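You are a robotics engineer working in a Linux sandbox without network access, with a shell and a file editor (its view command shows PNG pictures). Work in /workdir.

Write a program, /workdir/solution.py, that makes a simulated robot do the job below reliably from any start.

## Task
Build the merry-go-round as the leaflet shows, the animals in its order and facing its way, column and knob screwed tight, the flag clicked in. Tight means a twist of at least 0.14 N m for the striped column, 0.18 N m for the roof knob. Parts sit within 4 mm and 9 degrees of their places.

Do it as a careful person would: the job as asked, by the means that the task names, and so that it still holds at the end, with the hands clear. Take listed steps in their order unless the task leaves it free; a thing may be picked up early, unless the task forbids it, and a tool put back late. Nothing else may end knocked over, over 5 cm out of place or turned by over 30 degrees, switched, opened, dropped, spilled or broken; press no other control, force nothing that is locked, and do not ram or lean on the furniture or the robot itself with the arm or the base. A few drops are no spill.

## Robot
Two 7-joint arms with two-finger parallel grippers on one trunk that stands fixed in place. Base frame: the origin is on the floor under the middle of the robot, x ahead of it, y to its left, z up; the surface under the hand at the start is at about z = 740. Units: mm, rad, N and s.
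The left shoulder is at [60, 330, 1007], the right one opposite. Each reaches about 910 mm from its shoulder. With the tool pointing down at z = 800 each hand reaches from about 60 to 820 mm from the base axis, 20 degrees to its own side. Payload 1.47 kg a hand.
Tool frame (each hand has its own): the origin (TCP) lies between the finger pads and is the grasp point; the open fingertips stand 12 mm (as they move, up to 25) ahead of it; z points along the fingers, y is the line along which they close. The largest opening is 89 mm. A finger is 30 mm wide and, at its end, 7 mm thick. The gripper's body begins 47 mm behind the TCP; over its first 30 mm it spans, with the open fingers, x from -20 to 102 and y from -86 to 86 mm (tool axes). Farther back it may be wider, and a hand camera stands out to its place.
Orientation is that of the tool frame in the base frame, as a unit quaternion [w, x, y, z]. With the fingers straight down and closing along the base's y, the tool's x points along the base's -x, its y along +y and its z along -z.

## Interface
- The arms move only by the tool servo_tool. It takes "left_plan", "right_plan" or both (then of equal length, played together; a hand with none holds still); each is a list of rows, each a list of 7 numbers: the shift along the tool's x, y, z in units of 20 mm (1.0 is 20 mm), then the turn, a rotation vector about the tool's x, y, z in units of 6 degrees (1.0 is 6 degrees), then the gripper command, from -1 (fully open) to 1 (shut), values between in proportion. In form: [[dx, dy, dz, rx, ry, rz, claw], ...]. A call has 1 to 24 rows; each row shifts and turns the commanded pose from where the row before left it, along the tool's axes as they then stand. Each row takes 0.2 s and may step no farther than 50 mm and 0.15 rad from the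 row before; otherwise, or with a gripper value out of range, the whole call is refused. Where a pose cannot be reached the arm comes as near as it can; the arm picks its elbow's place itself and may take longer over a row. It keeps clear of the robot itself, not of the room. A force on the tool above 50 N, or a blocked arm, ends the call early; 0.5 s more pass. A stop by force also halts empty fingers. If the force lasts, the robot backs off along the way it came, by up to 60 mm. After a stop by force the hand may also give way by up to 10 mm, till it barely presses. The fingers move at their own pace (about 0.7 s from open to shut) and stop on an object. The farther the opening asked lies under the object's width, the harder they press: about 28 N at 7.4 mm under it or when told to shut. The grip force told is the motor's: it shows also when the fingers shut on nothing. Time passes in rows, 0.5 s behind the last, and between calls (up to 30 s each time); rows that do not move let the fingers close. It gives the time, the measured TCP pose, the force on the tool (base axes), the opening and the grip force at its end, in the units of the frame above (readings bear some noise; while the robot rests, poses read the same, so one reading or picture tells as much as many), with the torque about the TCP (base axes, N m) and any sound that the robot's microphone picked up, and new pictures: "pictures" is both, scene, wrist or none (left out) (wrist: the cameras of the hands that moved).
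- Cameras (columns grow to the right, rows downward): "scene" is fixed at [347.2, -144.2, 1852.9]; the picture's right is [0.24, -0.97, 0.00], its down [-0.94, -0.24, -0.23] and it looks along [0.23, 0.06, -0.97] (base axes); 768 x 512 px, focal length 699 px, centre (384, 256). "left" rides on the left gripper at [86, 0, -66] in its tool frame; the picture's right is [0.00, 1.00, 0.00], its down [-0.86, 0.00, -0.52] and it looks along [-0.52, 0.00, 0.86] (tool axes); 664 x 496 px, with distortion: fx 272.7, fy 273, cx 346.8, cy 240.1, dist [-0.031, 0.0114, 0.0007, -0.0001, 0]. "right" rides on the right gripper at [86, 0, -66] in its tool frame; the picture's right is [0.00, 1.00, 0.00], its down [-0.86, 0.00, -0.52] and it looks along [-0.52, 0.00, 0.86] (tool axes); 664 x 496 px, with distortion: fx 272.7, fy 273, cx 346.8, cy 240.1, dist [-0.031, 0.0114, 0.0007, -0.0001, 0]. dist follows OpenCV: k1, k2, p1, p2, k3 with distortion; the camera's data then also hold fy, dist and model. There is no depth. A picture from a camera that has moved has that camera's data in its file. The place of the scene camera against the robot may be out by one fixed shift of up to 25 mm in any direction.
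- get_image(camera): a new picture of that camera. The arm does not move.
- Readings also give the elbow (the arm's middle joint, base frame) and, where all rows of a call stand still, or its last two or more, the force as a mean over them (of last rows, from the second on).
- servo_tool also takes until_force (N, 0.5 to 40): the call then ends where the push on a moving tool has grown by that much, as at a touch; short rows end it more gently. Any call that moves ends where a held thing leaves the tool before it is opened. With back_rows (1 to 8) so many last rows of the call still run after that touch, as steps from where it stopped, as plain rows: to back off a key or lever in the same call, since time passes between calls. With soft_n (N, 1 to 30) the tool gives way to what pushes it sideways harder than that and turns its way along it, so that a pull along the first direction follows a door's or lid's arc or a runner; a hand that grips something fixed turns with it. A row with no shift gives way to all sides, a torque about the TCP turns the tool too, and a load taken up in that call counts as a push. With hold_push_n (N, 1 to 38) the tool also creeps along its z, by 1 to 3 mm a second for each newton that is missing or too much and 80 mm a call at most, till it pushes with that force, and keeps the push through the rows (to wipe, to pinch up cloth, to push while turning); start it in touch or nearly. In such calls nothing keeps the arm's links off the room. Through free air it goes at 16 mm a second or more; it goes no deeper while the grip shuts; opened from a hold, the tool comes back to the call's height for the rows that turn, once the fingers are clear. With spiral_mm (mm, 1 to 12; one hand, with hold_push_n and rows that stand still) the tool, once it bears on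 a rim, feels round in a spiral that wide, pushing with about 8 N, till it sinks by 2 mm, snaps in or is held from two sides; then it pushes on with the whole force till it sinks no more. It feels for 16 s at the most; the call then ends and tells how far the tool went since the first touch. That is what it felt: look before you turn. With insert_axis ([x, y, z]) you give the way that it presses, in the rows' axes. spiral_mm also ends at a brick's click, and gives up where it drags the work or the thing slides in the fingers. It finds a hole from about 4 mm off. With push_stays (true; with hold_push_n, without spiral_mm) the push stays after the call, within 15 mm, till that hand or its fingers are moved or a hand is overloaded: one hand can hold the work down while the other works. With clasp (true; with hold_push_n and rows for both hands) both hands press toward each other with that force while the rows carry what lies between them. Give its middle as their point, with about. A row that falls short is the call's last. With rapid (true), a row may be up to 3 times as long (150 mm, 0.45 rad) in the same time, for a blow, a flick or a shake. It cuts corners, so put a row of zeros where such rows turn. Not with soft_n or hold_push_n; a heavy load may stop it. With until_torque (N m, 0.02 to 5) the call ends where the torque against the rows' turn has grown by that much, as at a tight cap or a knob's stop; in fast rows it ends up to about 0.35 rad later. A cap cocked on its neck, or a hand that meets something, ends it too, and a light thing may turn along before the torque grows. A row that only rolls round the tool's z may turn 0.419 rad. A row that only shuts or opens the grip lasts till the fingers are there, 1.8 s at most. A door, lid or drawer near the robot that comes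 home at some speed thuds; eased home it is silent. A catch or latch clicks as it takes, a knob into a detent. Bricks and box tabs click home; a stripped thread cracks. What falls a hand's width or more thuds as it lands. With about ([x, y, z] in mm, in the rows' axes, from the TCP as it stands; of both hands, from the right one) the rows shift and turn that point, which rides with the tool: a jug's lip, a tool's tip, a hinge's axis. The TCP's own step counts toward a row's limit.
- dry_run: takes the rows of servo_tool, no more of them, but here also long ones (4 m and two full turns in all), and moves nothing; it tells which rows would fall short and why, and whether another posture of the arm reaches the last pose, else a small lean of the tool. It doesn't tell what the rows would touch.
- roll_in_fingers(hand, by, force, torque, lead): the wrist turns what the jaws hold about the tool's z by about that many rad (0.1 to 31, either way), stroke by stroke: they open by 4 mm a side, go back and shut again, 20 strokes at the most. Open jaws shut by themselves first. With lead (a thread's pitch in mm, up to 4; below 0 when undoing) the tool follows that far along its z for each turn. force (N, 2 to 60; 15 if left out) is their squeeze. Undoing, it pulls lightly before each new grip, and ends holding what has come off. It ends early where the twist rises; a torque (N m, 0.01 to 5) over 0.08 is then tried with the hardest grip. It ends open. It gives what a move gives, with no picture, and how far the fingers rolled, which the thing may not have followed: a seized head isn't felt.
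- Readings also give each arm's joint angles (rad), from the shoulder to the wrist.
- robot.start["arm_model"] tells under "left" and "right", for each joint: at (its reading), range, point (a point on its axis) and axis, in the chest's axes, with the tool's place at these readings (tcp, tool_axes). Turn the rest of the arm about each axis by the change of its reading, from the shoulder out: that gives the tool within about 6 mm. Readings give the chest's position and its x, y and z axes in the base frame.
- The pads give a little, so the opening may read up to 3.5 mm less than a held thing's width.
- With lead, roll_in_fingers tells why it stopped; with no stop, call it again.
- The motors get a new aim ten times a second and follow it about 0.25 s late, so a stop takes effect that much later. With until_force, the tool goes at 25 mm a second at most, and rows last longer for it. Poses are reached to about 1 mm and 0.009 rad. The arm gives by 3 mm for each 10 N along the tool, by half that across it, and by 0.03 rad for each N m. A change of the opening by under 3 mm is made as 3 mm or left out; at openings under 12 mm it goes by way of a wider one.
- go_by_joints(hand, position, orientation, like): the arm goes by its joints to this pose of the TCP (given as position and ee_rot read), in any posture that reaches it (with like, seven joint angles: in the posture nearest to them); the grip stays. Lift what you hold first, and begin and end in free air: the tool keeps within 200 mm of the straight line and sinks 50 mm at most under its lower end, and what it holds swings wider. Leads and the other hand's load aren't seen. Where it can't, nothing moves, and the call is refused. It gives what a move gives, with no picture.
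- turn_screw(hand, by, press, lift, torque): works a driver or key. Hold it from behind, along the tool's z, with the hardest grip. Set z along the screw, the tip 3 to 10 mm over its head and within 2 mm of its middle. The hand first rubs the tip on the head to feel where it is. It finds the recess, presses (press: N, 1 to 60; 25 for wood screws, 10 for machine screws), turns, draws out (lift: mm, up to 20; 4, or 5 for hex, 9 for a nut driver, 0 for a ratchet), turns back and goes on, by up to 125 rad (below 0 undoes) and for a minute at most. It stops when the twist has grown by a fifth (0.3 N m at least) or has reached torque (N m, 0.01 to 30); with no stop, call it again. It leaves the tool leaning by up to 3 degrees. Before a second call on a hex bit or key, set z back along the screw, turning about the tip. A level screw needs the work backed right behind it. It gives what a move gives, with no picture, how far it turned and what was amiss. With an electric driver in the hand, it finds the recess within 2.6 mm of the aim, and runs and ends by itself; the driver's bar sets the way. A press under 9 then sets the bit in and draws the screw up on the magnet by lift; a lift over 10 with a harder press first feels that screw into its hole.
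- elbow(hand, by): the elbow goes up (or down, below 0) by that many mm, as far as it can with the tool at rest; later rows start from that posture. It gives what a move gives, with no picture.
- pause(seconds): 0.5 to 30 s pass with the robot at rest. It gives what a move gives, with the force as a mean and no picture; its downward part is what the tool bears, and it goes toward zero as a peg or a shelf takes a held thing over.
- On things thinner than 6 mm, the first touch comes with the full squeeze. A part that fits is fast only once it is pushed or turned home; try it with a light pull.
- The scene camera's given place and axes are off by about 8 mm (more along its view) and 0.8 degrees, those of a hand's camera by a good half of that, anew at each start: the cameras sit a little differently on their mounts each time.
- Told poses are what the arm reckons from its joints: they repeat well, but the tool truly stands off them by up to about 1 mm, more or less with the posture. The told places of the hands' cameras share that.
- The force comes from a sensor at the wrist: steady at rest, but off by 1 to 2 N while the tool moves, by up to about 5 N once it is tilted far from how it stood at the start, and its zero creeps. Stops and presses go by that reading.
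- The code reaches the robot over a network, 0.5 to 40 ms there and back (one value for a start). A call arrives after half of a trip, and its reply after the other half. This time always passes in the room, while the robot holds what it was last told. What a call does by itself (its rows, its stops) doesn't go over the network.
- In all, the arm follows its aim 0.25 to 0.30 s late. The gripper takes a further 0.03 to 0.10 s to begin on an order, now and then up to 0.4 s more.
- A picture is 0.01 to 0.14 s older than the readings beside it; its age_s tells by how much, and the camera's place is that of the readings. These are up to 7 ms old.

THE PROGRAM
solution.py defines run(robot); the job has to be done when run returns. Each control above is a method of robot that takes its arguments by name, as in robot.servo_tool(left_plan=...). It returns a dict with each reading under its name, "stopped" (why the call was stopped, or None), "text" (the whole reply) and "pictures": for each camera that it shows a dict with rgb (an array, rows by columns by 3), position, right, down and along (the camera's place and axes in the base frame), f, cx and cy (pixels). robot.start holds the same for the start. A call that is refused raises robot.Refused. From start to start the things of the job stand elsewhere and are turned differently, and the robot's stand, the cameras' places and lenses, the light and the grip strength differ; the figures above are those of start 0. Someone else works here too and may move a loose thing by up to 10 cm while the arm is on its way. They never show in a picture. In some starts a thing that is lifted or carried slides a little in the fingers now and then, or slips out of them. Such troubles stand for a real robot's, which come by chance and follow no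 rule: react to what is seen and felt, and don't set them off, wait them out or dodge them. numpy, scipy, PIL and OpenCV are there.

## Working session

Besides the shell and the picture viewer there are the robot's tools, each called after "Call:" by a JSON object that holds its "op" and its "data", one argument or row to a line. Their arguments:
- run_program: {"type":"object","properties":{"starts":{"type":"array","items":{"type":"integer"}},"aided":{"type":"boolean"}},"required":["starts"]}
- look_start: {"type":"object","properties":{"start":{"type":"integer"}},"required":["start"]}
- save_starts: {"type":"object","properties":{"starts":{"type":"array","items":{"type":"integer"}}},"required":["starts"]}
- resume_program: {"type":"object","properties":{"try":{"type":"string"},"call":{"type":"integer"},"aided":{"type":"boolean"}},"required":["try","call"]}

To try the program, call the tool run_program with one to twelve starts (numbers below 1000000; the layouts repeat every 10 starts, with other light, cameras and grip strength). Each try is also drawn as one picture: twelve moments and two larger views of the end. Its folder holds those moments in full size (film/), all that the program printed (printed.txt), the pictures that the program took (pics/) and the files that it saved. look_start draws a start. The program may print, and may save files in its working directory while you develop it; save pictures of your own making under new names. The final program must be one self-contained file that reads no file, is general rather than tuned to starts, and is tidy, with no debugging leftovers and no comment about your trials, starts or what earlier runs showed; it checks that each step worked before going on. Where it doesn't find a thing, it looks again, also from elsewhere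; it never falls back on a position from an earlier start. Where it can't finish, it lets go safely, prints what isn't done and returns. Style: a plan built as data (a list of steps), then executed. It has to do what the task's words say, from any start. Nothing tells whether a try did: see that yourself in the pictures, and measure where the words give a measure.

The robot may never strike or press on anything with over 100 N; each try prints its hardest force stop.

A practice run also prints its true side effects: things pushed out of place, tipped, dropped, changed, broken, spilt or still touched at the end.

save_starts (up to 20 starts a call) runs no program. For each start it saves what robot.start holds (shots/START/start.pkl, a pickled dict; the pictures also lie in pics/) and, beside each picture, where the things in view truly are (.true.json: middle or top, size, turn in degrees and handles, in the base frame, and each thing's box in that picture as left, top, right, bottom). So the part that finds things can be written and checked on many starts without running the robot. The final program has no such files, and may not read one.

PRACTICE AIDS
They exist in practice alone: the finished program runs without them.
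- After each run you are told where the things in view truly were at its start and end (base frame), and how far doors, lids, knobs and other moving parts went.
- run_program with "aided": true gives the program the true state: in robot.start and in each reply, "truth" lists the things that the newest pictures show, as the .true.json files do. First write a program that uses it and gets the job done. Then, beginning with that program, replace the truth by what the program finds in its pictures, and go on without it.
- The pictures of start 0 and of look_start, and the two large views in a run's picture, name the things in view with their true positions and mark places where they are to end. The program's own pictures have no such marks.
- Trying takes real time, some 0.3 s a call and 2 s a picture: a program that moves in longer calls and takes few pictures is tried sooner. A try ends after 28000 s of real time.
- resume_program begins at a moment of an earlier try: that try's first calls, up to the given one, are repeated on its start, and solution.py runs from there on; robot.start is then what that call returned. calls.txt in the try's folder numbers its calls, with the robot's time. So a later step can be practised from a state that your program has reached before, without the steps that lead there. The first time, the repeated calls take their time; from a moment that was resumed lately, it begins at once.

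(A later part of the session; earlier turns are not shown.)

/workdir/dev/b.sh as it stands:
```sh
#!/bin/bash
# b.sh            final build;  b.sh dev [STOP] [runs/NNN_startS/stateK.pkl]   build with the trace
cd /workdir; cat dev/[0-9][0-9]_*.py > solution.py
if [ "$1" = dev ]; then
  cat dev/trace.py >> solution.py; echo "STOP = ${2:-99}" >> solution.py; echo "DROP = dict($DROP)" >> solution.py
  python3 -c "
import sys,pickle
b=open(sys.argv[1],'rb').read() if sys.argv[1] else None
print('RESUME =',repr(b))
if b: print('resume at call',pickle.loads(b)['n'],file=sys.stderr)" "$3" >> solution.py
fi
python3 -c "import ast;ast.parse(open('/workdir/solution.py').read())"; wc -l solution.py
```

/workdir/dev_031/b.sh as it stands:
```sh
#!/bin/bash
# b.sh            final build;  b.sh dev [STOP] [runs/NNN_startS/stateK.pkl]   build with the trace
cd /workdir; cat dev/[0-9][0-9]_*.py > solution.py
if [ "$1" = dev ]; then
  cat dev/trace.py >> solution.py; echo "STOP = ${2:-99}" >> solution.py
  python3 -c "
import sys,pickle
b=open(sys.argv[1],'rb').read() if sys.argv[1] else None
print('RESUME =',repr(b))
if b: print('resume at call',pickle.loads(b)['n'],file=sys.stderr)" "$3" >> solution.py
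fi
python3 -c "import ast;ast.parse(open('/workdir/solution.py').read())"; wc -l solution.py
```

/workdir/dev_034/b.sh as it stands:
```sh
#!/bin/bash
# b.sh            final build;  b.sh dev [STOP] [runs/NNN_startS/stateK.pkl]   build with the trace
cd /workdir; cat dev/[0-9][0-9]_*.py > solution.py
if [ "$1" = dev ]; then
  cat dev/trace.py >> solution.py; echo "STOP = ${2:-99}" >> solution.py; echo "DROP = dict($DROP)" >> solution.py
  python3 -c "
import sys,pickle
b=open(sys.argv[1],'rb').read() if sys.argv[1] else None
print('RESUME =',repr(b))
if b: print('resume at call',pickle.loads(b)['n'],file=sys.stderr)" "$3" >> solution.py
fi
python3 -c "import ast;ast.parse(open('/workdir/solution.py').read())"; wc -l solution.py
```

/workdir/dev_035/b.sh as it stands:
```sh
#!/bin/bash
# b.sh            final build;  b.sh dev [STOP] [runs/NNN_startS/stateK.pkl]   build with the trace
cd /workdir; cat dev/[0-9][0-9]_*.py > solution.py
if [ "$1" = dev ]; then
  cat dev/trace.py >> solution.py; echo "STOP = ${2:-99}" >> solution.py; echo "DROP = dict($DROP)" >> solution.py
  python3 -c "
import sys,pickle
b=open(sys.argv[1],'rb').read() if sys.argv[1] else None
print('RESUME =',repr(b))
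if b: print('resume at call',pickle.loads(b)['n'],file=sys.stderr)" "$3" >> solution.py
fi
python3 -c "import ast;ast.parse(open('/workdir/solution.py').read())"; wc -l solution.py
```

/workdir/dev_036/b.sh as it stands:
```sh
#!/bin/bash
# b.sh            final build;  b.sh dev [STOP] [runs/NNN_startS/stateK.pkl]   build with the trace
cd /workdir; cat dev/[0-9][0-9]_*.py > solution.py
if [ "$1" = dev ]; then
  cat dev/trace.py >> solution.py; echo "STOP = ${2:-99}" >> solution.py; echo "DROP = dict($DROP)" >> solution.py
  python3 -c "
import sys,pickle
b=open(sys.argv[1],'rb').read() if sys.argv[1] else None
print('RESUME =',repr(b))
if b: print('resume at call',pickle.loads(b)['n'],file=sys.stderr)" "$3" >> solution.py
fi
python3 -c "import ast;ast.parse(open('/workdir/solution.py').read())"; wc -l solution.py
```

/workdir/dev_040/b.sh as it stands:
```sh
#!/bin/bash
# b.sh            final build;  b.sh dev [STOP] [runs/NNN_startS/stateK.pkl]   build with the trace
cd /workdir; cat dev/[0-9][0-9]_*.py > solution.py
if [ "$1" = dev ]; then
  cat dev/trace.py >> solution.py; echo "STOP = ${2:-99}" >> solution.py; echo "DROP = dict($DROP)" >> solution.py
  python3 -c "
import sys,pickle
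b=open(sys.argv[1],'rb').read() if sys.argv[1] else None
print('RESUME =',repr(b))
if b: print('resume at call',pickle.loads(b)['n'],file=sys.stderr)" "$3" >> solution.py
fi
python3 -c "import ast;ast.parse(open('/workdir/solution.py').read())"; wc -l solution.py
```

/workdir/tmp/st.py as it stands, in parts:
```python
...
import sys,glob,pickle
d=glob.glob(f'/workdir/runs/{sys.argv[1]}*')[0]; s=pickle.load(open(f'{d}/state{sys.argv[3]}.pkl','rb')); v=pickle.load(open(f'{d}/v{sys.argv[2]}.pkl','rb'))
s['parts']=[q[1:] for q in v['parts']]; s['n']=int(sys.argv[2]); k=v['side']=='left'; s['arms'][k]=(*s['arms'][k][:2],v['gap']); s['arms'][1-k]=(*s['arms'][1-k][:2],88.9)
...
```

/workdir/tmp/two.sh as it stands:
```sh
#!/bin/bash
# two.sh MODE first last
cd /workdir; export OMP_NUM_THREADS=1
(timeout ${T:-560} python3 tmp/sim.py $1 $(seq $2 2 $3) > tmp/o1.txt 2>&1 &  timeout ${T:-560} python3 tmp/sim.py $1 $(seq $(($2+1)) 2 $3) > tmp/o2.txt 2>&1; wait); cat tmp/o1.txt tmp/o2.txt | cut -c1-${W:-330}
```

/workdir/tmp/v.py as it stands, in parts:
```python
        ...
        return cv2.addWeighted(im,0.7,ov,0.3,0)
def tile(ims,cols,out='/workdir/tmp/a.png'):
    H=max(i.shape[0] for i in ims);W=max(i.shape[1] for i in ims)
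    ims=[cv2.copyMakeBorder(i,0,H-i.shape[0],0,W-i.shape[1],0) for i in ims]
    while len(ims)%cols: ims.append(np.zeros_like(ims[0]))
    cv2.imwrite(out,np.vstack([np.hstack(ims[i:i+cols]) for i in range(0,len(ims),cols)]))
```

```bash
cd /workdir && export OMP_NUM_THREADS=1; for s in 70 72 76 78; do echo $s $(grep -E '^ *[0-9]+ +make_handy' runs/040_start$s/log.txt | awk '{print $3,$4}' | uniq -c | tr '\n' ';'); done; (python3 tmp/sim.py v 0 2 > tmp/o1.txt & python3 tmp/sim.py v 6 8 > tmp/o2.txt; wait); grep -h -E -B2 -A2 'relay True|haul' tmp/o1.txt tmp/o2.txt | cut -c1-120
```

```text
70 1 knob inf; 1 flag inf;
72 1 pony inf; 1 elephant inf;
76 1 column inf; 10 pole inf;
78 3 pony inf; 1 flag inf;
    arrange knob inf
    pick knob r (29, 240, -15, 0, 0)
    relay True [ 380. -220.] up[0. 0. 1.] z0 x135
    arrange knob 1.1
    pick knob r (29, 240, 0, 0, 0)
    arrange flag inf
    pick flag l (16, 102, -90, 0, 0)
    relay True [380. 140.] up[-0.2  1.   0. ] z57 x147
    arrange flag 2.9
    pick flag l (16, 282, 78, 0, 0)
0 ok {'relay True': 2, 'spin': 1} worst inf rows 2550 78s
    arrange bearing ring 1.4
    pick bearing ring r (48, 340, 0, 0, 0)
--
    arrange flag inf
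    pick flag r (16, 102, -90, 0, 0)
    relay True [ 380. -180.] up[-0.2  1.   0. ] z102 x-168
    arrange flag 2.9
    pick flag r (16, 282, 78, 0, 0)
2 ok {'relay True': 1, 'spin': 2} worst inf rows 2319 74s
--
    arrange column inf
    pick column r (32, 180, 105, 0, 0)
    relay True [ 460. -480.] up[1. 0. 0.] z-45 x135
    arrange column 1.3
    pick column r (32, 180, 75, 0, 0)
--
    arrange flag 4.2
    pick flag r (16, 282, 78, 0, 0)
6 ok {'relay True': 1} worst inf rows 2298 61s
    arrange bearing ring 1.5
    pick bearing ring r (48, 340, 12, 0, 0)
--
    relay False [729. -62.] up[-0.2  1.  -0. ] z73 x163
    pick flag r ('clutch', 18)
    haul True
    arrange flag 3.2
    pick flag r (16, 282, 78, 0, 0)
8 ok {'haul True': 1} worst 4.2 rows 2480 67s
```

```bash
cd /workdir; T=570 W=360 tmp/two.sh dm 100 111
```

```text
100 ok {'DROP': 7, 'relay True': 3, 'haul True': 7, 'spin': 2, 'MSG': 8} worst inf rows 6263 208s
102 ok {'DROP': 8, 'relay True': 5, 'spin': 2, 'MSG': 8} worst inf rows 4878 121s
104 ok {'DROP': 6, 'relay True': 2, 'haul True': 1, 'spin': 2, 'MSG': 6} worst inf rows 4443 114s
106 ok {'DROP': 9, 'relay True': 1, 'haul True': 1, 'spin': 1, 'MSG': 9} worst inf rows 4608 110s
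101 ok {'DROP': 6, 'relay True': 4, 'spin': 2, 'MSG': 6} worst inf rows 4305 98s
103 ok {'DROP': 8, 'relay True': 4, 'haul True': 1, 'spin': 2, 'MSG': 8} worst inf rows 5093 127s
105 ok {'DROP': 8, 'relay True': 4, 'haul True': 2, 'spin': 1, 'MSG': 8} worst inf rows 5120 110s
107 ok {'DROP': 8, 'relay True': 5, 'haul True': 1, 'spin': 3, 'MSG': 8} worst inf rows 5299 125s
```

```bash
cd /workdir; awk 'length>120{n++} length>124{m++} length>128{k++} END{print n,m,k}' solution.py; python3 -m pyflakes solution.py 2>&1 | head; python3 -m pycodestyle --version 2>&1 | head -1; for f in dev/[0-9]*.py; do awk -v f=$(basename $f) 'length>120{print substr(f,1,2)":"NR": "$0}' $f; done
```

```text
39 11 3
python3.13: No module named pyflakes
python3.13: No module named pycodestyle
40:62:         reached = (np.linalg.norm(error, axis=1) < 0.004) & (np.abs(q[:, 6]) < self.HIGH[6]) & (from_other_shoulder > 190)
45:21:         short = max(0.0, TABLE_Z + 1.4 - min(lowest(T @ self.tool, self.width).min(), lowest(T @ self.pick, self.width).min(),
45:24:         return None if short > self.spare else replace(self, tool=shifted(self.tool, lift), pick=shifted(self.pick, lift),
45:91:                    grips((0, 0, 60), 32, 8, range(0, 360, 10), (60, 75, 90, 105, 120, -60, -90, -120), 84, 5), core=4.2),
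45:103:                  + grips((0, 0, 17.5), 29, 4, (180,), (57,), final=()) + grips((0, 0, 10.5), 29, 0, (0,), (-33,), final=())
45:109:                  + grips((0, 0, 27), 16, 5, (90, 102, 114, 246, 258, 270), (-78, -90, -102), -90, 3, final=()), core=3.2),
45:184:                                   point=apply(frame, grip.point), cost=grip.cost + width / 15 + 2 * off + (height > bottom + 2))
45:190:         """Poses of the shut fingertips just over it, leaning any way; pressed down, they can drag it along the table."""
45:192:         leans = [(0, 0), (25, 0), (25, 180), (45, 0), (62, 0), (20, 90), (20, -90), (38, 90), (38, -90), (45, 45), (45, -45)]
50:108:         for channel, (low, high), blur, cyclic in zip(self.hsv(), COLOURS[names[0]], (4, 0.12, 25), (True, False, False)):
50:110:             inside = np.minimum(inside, ((high - low) / 2 - (np.minimum(off, np.abs(360 - off)) if cyclic else off)) / blur)
50:191:         return 0.3 * fits + 0.7 * edge * (0.6 + 0.4 * np.where(self.outer[:, None], inside, either)) if present else fits
60:35:     for pixel, length in dict.fromkeys(patches(view, part) + (patches(view, part, alike) if part.lost_at is not None else [])):
60:81:         tries = [search(views[:2], part, part.moved(T, apply(T, part.heart), yaw), (), span, present=present) for yaw in yaws]
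60:146:         odd = [make_out(nearest_views(views, place, 3), part, place, others) for place in perches(views, part, others)[:3]]
65:4: TIGHT = 4.5                 # less room than this will not do; the fingertips, best known, count 4 mm more than they have
65:41:         return min(AMPLE, self.tree.query(balls, distance_upper_bound=100)[0].min() - 60, balls[:, 2].min() - TABLE_Z - 60)
65:70:     """Ways from A to B, with their postures. The joints turn evenly; but a load goes straight and rises late if it can."""
65:77:         way = [shifted(T, Z * (low + (high - low) * share ** lateness - underside(arm, T))) for T, share in zip(track, shares)]
70:37:         return [apply(part.pose, part.shape.cloud) for part in self.parts if part.pose is not None and part not in without]
70:79:             rivals += [search([view], part, T, self.parts, present=True) for T in find([view], part, [part.pose], self.parts, 3, True)]
70:89:             if (part not in but and view.scale(part.middle) > 0.55 and Edges(view, part, part.pose, self.parts).share > 0.8
70:144:         """Measures how a pole leans, or else the toy's place by this part; tells how well the picture bears that out."""
75:57:     takes = [(part, grip.over_table(part.pose)) for part in parts for grip in (part.kind.grips if ways is None else ways)
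75:74:                 extra = grip.cost + 3 * failures.count((arm, grip.name)) + max(0, -arm.outward * part.middle[1] - 60) / 100
80:185:     grid = [spacing * (a * level(0) + b * level(math.pi / 3)) for a in range(-2, 3) for b in range(-2, 3) if abs(a + b) < 3]
80:206:             if part.pose is None or norm(part.middle - apply(before, part.heart)) > 15 or apart(before, part.pose)[1] > 0.3:
80:223:         arm.load, arm.grip, arm.hold = part, replace(grip, width=arm.gap), shifted(hold, -Y * apply(hold, grip.point)[1])
80:230:         rise = next((rise for rise in (25, 40, 60, 80) if space.part_room(part, shifted(part.pose, Z * (rise - 10))) > 6), 25)
80:279:         """Lowers the load to that height over its seat, giving way where it is pushed aside; tells whether it got there."""
80:292:             arm.follow([shifted(arm.aim, np.r_[0.2 * push[:2].clip(-6, 6) + 0.6 * blocked * unit(push[:2]), 3.5 * blocked])] * 2)
80:354:         super().__init__(robot, ['leaflet', 'base', 'platform', 'roof', 'column', 'elephant', 'rabbit', 'lion', 'crown ring',
80:386:         """Gets the step's part into a hand that can fit it, turning the platform or moving the part first if need be."""
80:413:         return spots[np.argmax(np.minimum(room, 60) - np.linalg.norm(spots - (450, 0), axis=1) / 10 - 1e3 * (room < 25))]
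80:421:         """Sets the part down in a stance where it costs less than that to take it, either for fitting it or for bringing
80:503:         return cost == math.inf and (any(self.relay(part, stance, cost, handy) for stance in stances) or self.haul(part))
80:523:         arm.follow([turned(start, Z * angle * share, axis) for share in np.minimum(np.linspace(0.05, 1.1, 22), 1)], until_force=12)
80:558:         """Lets go of a part of the toy, and comes back to it from above with the hand that best can; returns its arm."""
80:638:         """Tells whether the action went through. Whatever ends it is told, and must not keep the hands from being freed."""
```

```bash
cd /workdir && dev/b.sh && rm -rf dev_041 && cp -r dev dev_041
```

```text
2276 solution.py
```

Call:
{"op": "run_program", "data": {
  "starts": [80,81,82,83,84,85,86,87,88,89]
}}

```text
start 80: the program ran to its end; ended at 1360 s after 626 calls; force stops 0; side effects: none; picture: runs/041_start80/film.png
truly, at the start (base frame, mm): merry-go-round base middle [553.0, -40.0, 783.0], turned -96.0 degrees; bearing ring middle [435.0, -475.0, 744.0], turned 82.0 degrees; round platform middle [399.0, 209.0, 756.0], turned -96.0 degrees; square pole middle [723.0, 213.0, 805.0], turned -89.0 degrees; wooden pony middle [611.0, 254.0, 773.0], turned -140.0 degrees; square pole middle [723.0, 158.0, 805.0], turned -89.0 degrees; wooden elephant middle [816.0, 430.0, 770.0], turned -61.0 degrees; square pole middle [724.0, 103.0, 805.0], turned -89.0 degrees; wooden rabbit middle [768.0, 279.0, 774.0], turned 164.0 degrees; square pole middle [724.0, 48.0, 805.0], turned -89.0 degrees; wooden lion middle [438.0, 352.0, 768.0], turned -11.0 degrees; striped roof middle [441.0, -286.0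, 763.0], turned 84.0 degrees; crown ring middle [626.0, -467.0, 744.0], turned 79.0 degrees; striped column middle [681.0, -269.0, 756.0], turned 53.0 degrees; roof knob middle [753.0, -132.0, 753.0], turned -80.0 degrees; peg flag middle [625.0, 109.0, 745.0], turned -18.0 degrees
truly, at the end (base frame, mm): merry-go-round base middle [553.0, -40.0, 783.0], turned -96.0 degrees; round platform middle [553.0, -40.0, 796.0], turned -24.0 degrees; wooden pony middle [492.0, -13.0, 842.0], turned -114.0 degrees; wooden elephant middle [529.0, -102.0, 839.0], turned -24.0 degrees; square pole middle [526.0, -100.0, 840.0], turned 156.0 degrees; wooden rabbit middle [612.0, -68.0, 843.0], turned 66.0 degrees; striped roof middle [553.0, -40.0, 928.0], turned 83.0 degrees; crown ring middle [553.0, -40.0, 955.0], turned 113.0 degrees; striped column middle [553.0, -40.0, 891.0], turned -140.0 degrees; roof knob middle [553.0, -40.0, 971.0], turned 19.0 degrees; peg flag middle [563.0, -32.0, 1004.0], turned 42.0 degrees
the merry-go-round is built

start 81: the program ran to its end; ended at 1361 s after 665 calls; force stops 0; side effects: none; picture: runs/041_start81/film.png
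truly, at the start (base frame, mm): merry-go-round base middle [612.0, -51.0, 783.0], turned -90.0 degrees; bearing ring middle [731.0, -269.0, 744.0], turned -15.0 degrees; round platform middle [522.0, 197.0, 756.0], turned -34.0 degrees; square pole middle [762.0, 308.0, 805.0], turned -92.0 degrees; wooden pony middle [584.0, 383.0, 773.0], turned -177.0 degrees; square pole middle [760.0, 253.0, 805.0], turned -92.0 degrees; wooden elephant middle [461.0, 434.0, 770.0], turned -97.0 degrees; square pole middle [758.0, 198.0, 805.0], turned -92.0 degrees; wooden rabbit middle [689.0, 448.0, 774.0], turned 65.0 degrees; square pole middle [756.0, 143.0, 805.0], turned -92.0 degrees; wooden lion middle [471.0, 517.0, 768.0], turned 12.0 degrees; striped roof middle [575.0, -270.0, 763.0], turned -90.0 degrees; crown ring middle [493.0, -465.0, 744.0], turned -113.0 degrees; striped column middle [829.0, -334.0, 756.0], turned -112.0 degrees; roof knob middle [345.0, -158.0, 753.0], turned -177.0 degrees; peg flag middle [446.0, -97.0, 745.0], turned -78.0 degrees
truly, at the end (base frame, mm): merry-go-round base middle [611.0, -51.0, 783.0], turned -90.0 degrees; round platform middle [611.0, -51.0, 796.0], turned -63.0 degrees; square pole middle [552.0, -81.0, 840.0], turned -63.0 degrees; wooden elephant middle [577.0, 6.0, 839.0], turned -153.0 degrees; wooden rabbit middle [552.0, -80.0, 843.0], turned -63.0 degrees; square pole middle [641.0, -109.0, 840.0], turned -63.0 degrees; wooden lion middle [642.0, -109.0, 837.0], turned 29.0 degrees; striped roof middle [611.0, -51.0, 928.0], turned -50.0 degrees; crown ring middle [612.0, -52.0, 955.0], turned -82.0 degrees; striped column middle [611.0, -51.0, 891.0], turned 179.0 degrees; roof knob middle [611.0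, -51.0, 971.0], turned -161.0 degrees; peg flag middle [621.0, -43.0, 1004.0], turned 41.0 degrees
the merry-go-round is built

start 82: the program ran to its end; ended at 1228 s after 582 calls; force stops 0; side effects: none; picture: runs/041_start82/film.png
truly, at the start (base frame, mm): merry-go-round base middle [590.0, -30.0, 783.0], turned -90.0 degrees; bearing ring middle [397.0, -479.0, 744.0], turned -77.0 degrees; round platform middle [441.0, 199.0, 756.0], turned 76.0 degrees; square pole middle [737.0, 344.0, 805.0], turned -86.0 degrees; wooden pony middle [339.0, 419.0, 773.0], turned 170.0 degrees; square pole middle [741.0, 290.0, 805.0], turned -86.0 degrees; wooden elephant middle [455.0, 372.0, 770.0], turned -151.0 degrees; square pole middle [745.0, 235.0, 805.0], turned -86.0 degrees; wooden rabbit middle [624.0, 416.0, 774.0], turned -179.0 degrees; square pole middle [748.0, 180.0, 805.0], turned -86.0 degrees; wooden lion middle [642.0, 118.0, 768.0], turned -161.0 degrees; striped roof middle [455.0, -274.0, 763.0], turned -113.0 degrees; crown ring middle [496.0, -504.0, 744.0], turned -100.0 degrees; striped column middle [720.0, -510.0, 756.0], turned 16.0 degrees; roof knob middle [758.0, -280.0, 753.0], turned 30.0 degrees; peg flag middle [610.0, -253.0, 745.0], turned -82.0 degrees
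truly, at the end (base frame, mm): merry-go-round base middle [590.0, -30.0, 783.0], turned -93.0 degrees; round platform middle [590.0, -30.0, 796.0], turned 5.0 degrees; square pole middle [656.0, -25.0, 840.0], turned -175.0 degrees; wooden pony middle [525.0, -36.0, 842.0], turned -85.0 degrees; square pole middle [525.0, -36.0, 840.0], turned 5.0 degrees; wooden elephant middle [600.0, -96.0, 839.0], turned 5.0 degrees; square pole middle [585.0, 36.0, 840.0], turned -175.0 degrees; wooden rabbit middle [656.0, -25.0, 843.0], turned 95.0 degrees; square pole middle [596.0, -96.0, 840.0], turned 5.0 degrees; wooden lion middle [583.0, 36.0, 837.0], turned -175.0 degrees; striped roof middle [590.0, -30.0, 928.0], turned -99.0 degrees; crown ring middle [591.0, -30.0, 955.0], turned -36.0 degrees; striped column middle [590.0, -30.0, 891.0], turned 136.0 degrees; roof knob middle [590.0, -30.0, 972.0], turned 57.0 degrees; peg flag middle [587.0, -18.0, 1004.0], turned 103.0 degrees
the merry-go-round is built

start 83: the program ran to its end; ended at 1207 s after 574 calls; force stops 0; side effects: none; picture: runs/041_start83/film.png
truly, at the start (base frame, mm): merry-go-round base middle [588.0, -67.0, 783.0], turned -87.0 degrees; bearing ring middle [631.0, -487.0, 744.0], turned 123.0 degrees; round platform middle [558.0, 169.0, 756.0], turned 88.0 degrees; square pole middle [735.0, 260.0, 805.0], turned -90.0 degrees; wooden pony middle [368.0, 246.0, 773.0], turned -116.0 degrees; square pole middle [735.0, 205.0, 805.0], turned -90.0 degrees; wooden elephant middle [333.0, 335.0, 770.0], turned -3.0 degrees; square pole middle [735.0, 150.0, 805.0], turned -90.0 degrees; wooden rabbit middle [797.0, 339.0, 774.0], turned -94.0 degrees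; square pole middle [735.0, 95.0, 805.0], turned -90.0 degrees; wooden lion middle [603.0, 361.0, 768.0], turned -39.0 degrees; striped roof middle [596.0, -323.0, 763.0], turned -87.0 degrees; crown ring middle [589.0, -580.0, 744.0], turned 97.0 degrees; striped column middle [442.0, -221.0, 756.0], turned -83.0 degrees; roof knob middle [759.0, -222.0, 753.0], turned 41.0 degrees; peg flag middle [433.0, -76.0, 745.0], turned -55.0 degrees
truly, at the end (base frame, mm): merry-go-round base middle [588.0, -67.0, 783.0], turned -87.0 degrees; round platform middle [587.0, -67.0, 796.0], turned 75.0 degrees; wooden pony middle [570.0, -130.0, 842.0], turned -15.0 degrees; wooden elephant middle [652.0, -80.0, 839.0], turned 75.0 degrees; square pole middle [570.0, -131.0, 840.0], turned -105.0 degrees; wooden lion middle [524.0, -51.0, 837.0], turned -107.0 degrees; striped roof middle [587.0, -67.0, 928.0], turned -86.0 degrees; crown ring middle [587.0, -66.0, 955.0], turned 139.0 degrees; striped column middle [588.0, -67.0, 891.0], turned -179.0 degrees; roof knob middle [588.0, -67.0, 971.0], turned 19.0 degrees; peg flag middle [597.0, -58.0, 1004.0], turned 43.0 degrees
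the merry-go-round is built

start 84: the program ran to its end; ended at 1247 s after 609 calls; force stops 0; side effects: none; picture: runs/041_start84/film.png
truly, at the start (base frame, mm): merry-go-round base middle [554.0, -33.0, 783.0], turned -85.0 degrees; bearing ring middle [523.0, -451.0, 744.0], turned 54.0 degrees; round platform middle [579.0, 196.0, 756.0], turned 2.0 degrees; square pole middle [741.0, 353.0, 805.0], turned -95.0 degrees; wooden pony middle [474.0, 394.0, 773.0], turned -57.0 degrees; square pole middle [736.0, 299.0, 805.0], turned -95.0 degrees; wooden elephant middle [403.0, 268.0, 770.0], turned 116.0 degrees; square pole middle [732.0, 244.0, 805.0], turned -95.0 degrees; wooden rabbit middle [380.0, 416.0, 774.0], turned -67.0 degrees; square pole middle [727.0, 189.0, 805.0], turned -95.0 degrees; wooden lion middle [623.0, 472.0, 768.0], turned -136.0 degrees; striped roof middle [516.0, -269.0, 763.0], turned -85.0 degrees; crown ring middle [644.0, -510.0, 744.0], turned -20.0 degrees; striped column middle [695.0, -129.0, 756.0], turned -89.0 degrees; roof knob middle [712.0, -341.0, 753.0], turned -92.0 degrees; peg flag middle [742.0, -212.0, 745.0], turned 108.0 degrees
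truly, at the end (base frame, mm): merry-go-round base middle [554.0, -33.0, 783.0], turned -86.0 degrees; round platform middle [554.0, -33.0, 796.0], turned -21.0 degrees; square pole middle [530.0, -95.0, 840.0], turned -111.0 degrees; wooden pony middle [530.0, -95.0, 842.0], turned -21.0 degrees; square pole middle [616.0, -57.0, 840.0], turned -111.0 degrees; wooden elephant middle [617.0, -53.0, 839.0], turned 69.0 degrees; square pole middle [493.0, -9.0, 840.0], turned -112.0 degrees; wooden rabbit middle [579.0, 28.0, 843.0], turned 159.0 degrees; square pole middle [578.0, 28.0, 840.0], turned -111.0 degrees; wooden lion middle [493.0, -10.0, 837.0], turned -112.0 degrees; striped roof middle [554.0, -33.0, 928.0], turned -64.0 degrees; crown ring middle [554.0, -33.0, 955.0], turned 23.0 degrees; striped column middle [554.0, -33.0, 891.0], turned -162.0 degrees; roof knob middle [554.0, -33.0, 971.0], turned -64.0 degrees; peg flag middle [566.0, -28.0, 1004.0], turned 20.0 degrees
Dropped: the crown ring slipped out of the fingers
the merry-go-round is built

start 85: the program ran to its end; ended at 1237 s after 585 calls; force stops 0; side effects: none; picture: runs/041_start85/film.png
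truly, at the start (base frame, mm): merry-go-round base middle [590.0, -30.0, 783.0], turned -90.0 degrees; bearing ring middle [354.0, -335.0, 744.0], turned -97.0 degrees; round platform middle [570.0, 187.0, 756.0], turned -3.0 degrees; square pole middle [752.0, 299.0, 805.0], turned -92.0 degrees; wooden pony middle [378.0, 306.0, 773.0], turned -96.0 degrees; square pole middle [750.0, 244.0, 805.0], turned -92.0 degrees; wooden elephant middle [572.0, 476.0, 770.0], turned 58.0 degrees; square pole middle [749.0, 189.0, 805.0], turned -92.0 degrees; wooden rabbit middle [580.0, 374.0, 774.0], turned 179.0 degrees; square pole middle [747.0, 134.0, 805.0], turned -92.0 degrees; wooden lion middle [717.0, 412.0, 768.0], turned 101.0 degrees; striped roof middle [599.0, -286.0, 763.0], turned -100.0 degrees; crown ring middle [429.0, -85.0, 744.0], turned 70.0 degrees; striped column middle [411.0, -396.0, 756.0], turned 120.0 degrees; roof knob middle [728.0, -430.0, 753.0], turned 78.0 degrees; peg flag middle [771.0, -238.0, 745.0], turned 157.0 degrees
truly, at the end (base frame, mm): merry-go-round base middle [590.0, -31.0, 783.0], turned -92.0 degrees; round platform middle [590.0, -31.0, 796.0], turned -19.0 degrees; square pole middle [528.0, -9.0, 840.0], turned -109.0 degrees; wooden pony middle [568.0, -93.0, 842.0], turned -20.0 degrees; square pole middle [612.0, 32.0, 840.0], turned -109.0 degrees; wooden elephant middle [653.0, -49.0, 839.0], turned 71.0 degrees; square pole middle [568.0, -93.0, 840.0], turned 71.0 degrees; wooden rabbit middle [613.0, 32.0, 843.0], turned 161.0 degrees; square pole middle [652.0, -52.0, 840.0], turned -109.0 degrees; wooden lion middle [527.0, -10.0, 837.0], turned -109.0 degrees; striped roof middle [590.0, -31.0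, 928.0], turned -101.0 degrees; crown ring middle [591.0, -31.0, 955.0], turned 23.0 degrees; striped column middle [590.0, -31.0, 891.0], turned -142.0 degrees; roof knob middle [590.0, -31.0, 972.0], turned 104.0 degrees; peg flag middle [587.0, -18.0, 1004.0], turned 104.0 degrees
the merry-go-round is built

start 86: the program ran to its end; ended at 1268 s after 604 calls; force stops 0; side effects: none; picture: runs/041_start86/film.png
truly, at the start (base frame, mm): merry-go-round base middle [517.0, -13.0, 783.0], turned 0.0 degrees; bearing ring middle [800.0, -312.0, 744.0], turned -166.0 degrees; round platform middle [419.0, 234.0, 756.0], turned 68.0 degrees; square pole middle [736.0, 231.0, 805.0], turned -87.0 degrees; wooden pony middle [480.0, 455.0, 773.0], turned 100.0 degrees; square pole middle [740.0, 176.0, 805.0], turned -87.0 degrees; wooden elephant middle [560.0, 418.0, 770.0], turned -122.0 degrees; square pole middle [743.0, 121.0, 805.0], turned -87.0 degrees; wooden rabbit middle [665.0, 144.0, 774.0], turned 108.0 degrees; square pole middle [746.0, 66.0, 805.0], turned -87.0 degrees; wooden lion middle [716.0, 326.0, 768.0], turned -29.0 degrees; striped roof middle [550.0, -262.0, 763.0], turned -110.0 degrees; crown ring middle [380.0, -336.0, 744.0], turned 64.0 degrees; striped column middle [827.0, -462.0, 756.0], turned 10.0 degrees; roof knob middle [713.0, -238.0, 753.0], turned 169.0 degrees; peg flag middle [744.0, -133.0, 745.0], turned -40.0 degrees
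truly, at the end (base frame, mm): merry-go-round base middle [514.0, -13.0, 783.0], turned -3.0 degrees; round platform middle [514.0, -13.0, 796.0], turned 50.0 degrees; square pole middle [557.0, 37.0, 840.0], turned -130.0 degrees; wooden pony middle [472.0, -64.0, 842.0], turned -40.0 degrees; square pole middle [472.0, -64.0, 840.0], turned 50.0 degrees; wooden elephant middle [567.0, -53.0, 839.0], turned 50.0 degrees; square pole middle [464.0, 29.0, 840.0], turned -130.0 degrees; wooden rabbit middle [558.0, 36.0, 843.0], turned 140.0 degrees; square pole middle [565.0, -56.0, 840.0], turned 50.0 degrees; wooden lion middle [463.0, 29.0, 837.0], turned -130.0 degrees; striped roof middle [514.0, -13.0, 928.0], turned -88.0 degrees; crown ring middle [514.0, -13.0, 955.0], turned 54.0 degrees; striped column middle [514.0, -13.0, 891.0], turned -170.0 degrees; roof knob middle [514.0, -13.0, 972.0], turned -164.0 degrees; peg flag middle [512.0, 0.0, 1004.0], turned 102.0 degrees
the merry-go-round is built

start 87: the program ran to its end; ended at 1391 s after 658 calls; force stops 0; side effects: none; picture: runs/041_start87/film.png
truly, at the start (base frame, mm): merry-go-round base middle [623.0, -166.0, 783.0], turned -98.0 degrees; bearing ring middle [714.0, -581.0, 744.0], turned 17.0 degrees; round platform middle [482.0, 76.0, 756.0], turned 171.0 degrees; square pole middle [746.0, 219.0, 805.0], turned -98.0 degrees; wooden pony middle [824.0, 214.0, 773.0], turned 69.0 degrees; square pole middle [738.0, 164.0, 805.0], turned -98.0 degrees; wooden elephant middle [637.0, 323.0, 770.0], turned -20.0 degrees; square pole middle [731.0, 110.0, 805.0], turned -98.0 degrees; wooden rabbit middle [486.0, 386.0, 774.0], turned -135.0 degrees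; square pole middle [723.0, 55.0, 805.0], turned -98.0 degrees; wooden lion middle [405.0, 242.0, 768.0], turned -119.0 degrees; striped roof middle [424.0, -479.0, 763.0], turned 169.0 degrees; crown ring middle [830.0, -412.0, 744.0], turned -84.0 degrees; striped column middle [638.0, -449.0, 756.0], turned -94.0 degrees; roof knob middle [401.0, -231.0, 753.0], turned 14.0 degrees; peg flag middle [673.0, 160.0, 745.0], turned 123.0 degrees
truly, at the end (base frame, mm): merry-go-round base middle [623.0, -165.0, 783.0], turned -99.0 degrees; round platform middle [623.0, -165.0, 796.0], turned -77.0 degrees; square pole middle [559.0, -180.0, 840.0], turned 13.0 degrees; wooden elephant middle [560.0, -184.0, 839.0], turned -76.0 degrees; wooden rabbit middle [638.0, -229.0, 843.0], turned 13.0 degrees; striped roof middle [623.0, -165.0, 928.0], turned 168.0 degrees; crown ring middle [623.0, -165.0, 955.0], turned -56.0 degrees; roof knob middle [623.0, -165.0, 971.0], turned 16.0 degrees; peg flag middle [633.0, -157.0, 1004.0], turned 43.0 degrees
the merry-go-round is built

start 88: the program ran to its end; ended at 1215 s after 569 calls; force stops 0; side effects: none; picture: runs/041_start88/film.png
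truly, at the start (base frame, mm): merry-go-round base middle [580.0, -52.0, 783.0], turned 93.0 degrees; bearing ring middle [755.0, -482.0, 744.0], turned 51.0 degrees; round platform middle [599.0, 216.0, 756.0], turned -83.0 degrees; square pole middle [753.0, 359.0, 805.0], turned -92.0 degrees; wooden pony middle [517.0, 407.0, 773.0], turned 148.0 degrees; square pole middle [751.0, 304.0, 805.0], turned -92.0 degrees; wooden elephant middle [359.0, 178.0, 770.0], turned 129.0 degrees; square pole middle [749.0, 249.0, 805.0], turned -92.0 degrees; wooden rabbit middle [604.0, 418.0, 774.0], turned -123.0 degrees; square pole middle [747.0, 194.0, 805.0], turned -92.0 degrees; wooden lion middle [774.0, 472.0, 768.0], turned 111.0 degrees; striped roof middle [555.0, -290.0, 763.0], turned -91.0 degrees; crown ring middle [573.0, -452.0, 744.0], turned 40.0 degrees; striped column middle [394.0, -428.0, 756.0], turned 4.0 degrees; roof knob middle [747.0, -206.0, 753.0], turned -67.0 degrees; peg flag middle [728.0, -66.0, 745.0], turned 162.0 degrees
truly, at the end (base frame, mm): merry-go-round base middle [579.0, -52.0, 783.0], turned 91.0 degrees; round platform middle [579.0, -51.0, 796.0], turned -112.0 degrees; square pole middle [604.0, 10.0, 840.0], turned 68.0 degrees; wooden pony middle [604.0, 10.0, 842.0], turned 158.0 degrees; square pole middle [518.0, -27.0, 840.0], turned -112.0 degrees; wooden elephant middle [517.0, -31.0, 839.0], turned -112.0 degrees; square pole middle [555.0, -113.0, 840.0], turned 68.0 degrees; wooden rabbit middle [555.0, -112.0, 843.0], turned -22.0 degrees; square pole middle [641.0, -76.0, 840.0], turned -112.0 degrees; wooden lion middle [641.0, -75.0, 837.0], turned 68.0 degrees; striped roof middle [579.0, -52.0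, 928.0], turned -94.0 degrees; crown ring middle [579.0, -52.0, 955.0], turned 74.0 degrees; striped column middle [579.0, -52.0, 891.0], turned 179.0 degrees; roof knob middle [579.0, -52.0, 972.0], turned -111.0 degrees; peg flag middle [706.0, -76.0, 745.0], turned -175.0 degrees
Trouble: the fingers did not get hold of the flag
Trouble: the fingers did not get hold of the flag
Trouble: the right hand was stopped on its way
Trouble: the fingers did not get hold of the flag
Trouble: the flag cannot be picked up
Trouble: the flag cannot be picked up
Trouble: the flag cannot be picked up
not done: flag

start 89: the program ran to its end; ended at 1354 s after 628 calls; force stops 0; side effects: none; picture: runs/041_start89/film.png
truly, at the start (base frame, mm): merry-go-round base middle [530.0, 76.0, 783.0], turned -71.0 degrees; bearing ring middle [748.0, -104.0, 744.0], turned 43.0 degrees; round platform middle [448.0, 370.0, 756.0], turned -98.0 degrees; square pole middle [765.0, 415.0, 805.0], turned -91.0 degrees; wooden pony middle [816.0, 547.0, 773.0], turned -159.0 degrees; square pole middle [764.0, 360.0, 805.0], turned -91.0 degrees; wooden elephant middle [667.0, 456.0, 770.0], turned 7.0 degrees; square pole middle [763.0, 305.0, 805.0], turned -91.0 degrees; wooden rabbit middle [514.0, 581.0, 774.0], turned 19.0 degrees; square pole middle [762.0, 250.0, 805.0], turned -91.0 degrees; wooden lion middle [398.0, 548.0, 768.0], turned 61.0 degrees; striped roof middle [539.0, -305.0, 763.0], turned -78.0 degrees; crown ring middle [742.0, -423.0, 744.0], turned -91.0 degrees; striped column middle [730.0, 70.0, 756.0], turned -110.0 degrees; roof knob middle [531.0, -114.0, 753.0], turned -163.0 degrees; peg flag middle [650.0, 321.0,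 745.0], turned 158.0 degrees
truly, at the end (base frame, mm): merry-go-round base middle [530.0, 77.0, 783.0], turned -74.0 degrees; round platform middle [530.0, 77.0, 796.0], turned -151.0 degrees; square pole middle [563.0, 20.0, 840.0], turned -61.0 degrees; square pole middle [473.0, 45.0, 840.0], turned -61.0 degrees; wooden elephant middle [494.0, 133.0, 839.0], turned -151.0 degrees; wooden rabbit middle [472.0, 45.0, 843.0], turned -61.0 degrees; square pole middle [588.0, 110.0, 840.0], turned -151.0 degrees; wooden lion middle [564.0, 20.0, 837.0], turned 28.0 degrees; striped roof middle [530.0, 77.0, 928.0], turned -55.0 degrees; crown ring middle [531.0, 77.0, 955.0], turned -51.0 degrees; striped column middle [530.0, 77.0, 891.0], turned -120.0 degrees; roof knob middle [530.0, 77.0, 972.0], turned -158.0 degrees; peg flag middle [519.0, 84.0, 1004.0], turned 145.0 degrees
Dropped: the flag slipped out of the fingers
the merry-go-round is built
```

```bash
cd /workdir; ls runs/041_start88; ls runs/041_start88/pics | tail -22 | tr '\n' ' '; tail -75 runs/041_start88/calls.txt | cut -c1-110 | head -40
```

```text
calls.txt
film
film.png
pics
printed.txt
solution.py
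554_right.json 554_right.png 557_right.json 557_right.png 573_right.json 573_right.png 578_right.json 578_right.png 580_right.json 580_right.png 590_right.json 590_right.png 592_right.json 592_right.png 599_right.json 599_right.png 603_right.json 603_right.png 605_right.json 605_right.png 614_right.json 614_right.png 495 942.8 s servo_tool
496 942.8 s get_image
497 945.9 s servo_tool
498 945.9 s get_image
499 948.4 s servo_tool
500 949.4 s servo_tool
501 950.6 s servo_tool
502 952.6 s servo_tool
503 952.7 s get_image
504 956.1 s dry_run
505 961.5 s servo_tool
506 962.9 s servo_tool
507 962.9 s get_image
508 963.2 s dry_run
509 964.4 s servo_tool
510 964.5 s get_image
511 966.0 s servo_tool
512 967.0 s servo_tool
513 969.4 s servo_tool
514 970.8 s servo_tool
515 976.0 s servo_tool
516 976.8 s servo_tool
517 979.2 s servo_tool
518 980.4 s servo_tool
519 1041.6 s roll_in_fingers
520 1103.5 s roll_in_fingers
521 1137.4 s roll_in_fingers
522 1138.4 s servo_tool
523 1140.2 s servo_tool
524 1140.2 s get_image
525 1143.2 s dry_run
526 1148.5 s servo_tool
527 1149.3 s servo_tool
528 1151.9 s servo_tool
529 1151.9 s get_image
530 1155.0 s servo_tool
531 1155.0 s get_image
532 1157.5 s servo_tool
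533 1158.5 s servo_tool
534 1159.6 s servo_tool
```

```bash
cd /workdir && cat > tmp/m.py <<'E'
# m.py RUN pic... : montage of raw pictures
import sys,glob,cv2,numpy as np
d=glob.glob(f'/workdir/runs/{sys.argv[1]}*')[0]; ims=[]
for a in sys.argv[2:]:
    im=cv2.imread(glob.glob(f'{d}/pics/{a}_*.png')[0])[:400]; cv2.putText(im,a,(3,14),0,0.5,(0,255,255)); ims.append(im)
ims+=[0*ims[0]]*(len(ims)%2)
cv2.imwrite('/workdir/tmp/a.png',np.vstack([np.hstack(ims[k:k+2]) for k in range(0,len(ims),2)]))
E
python3 tmp/m.py 041_start88 580 592 605 614
```

```text
(no output)
```

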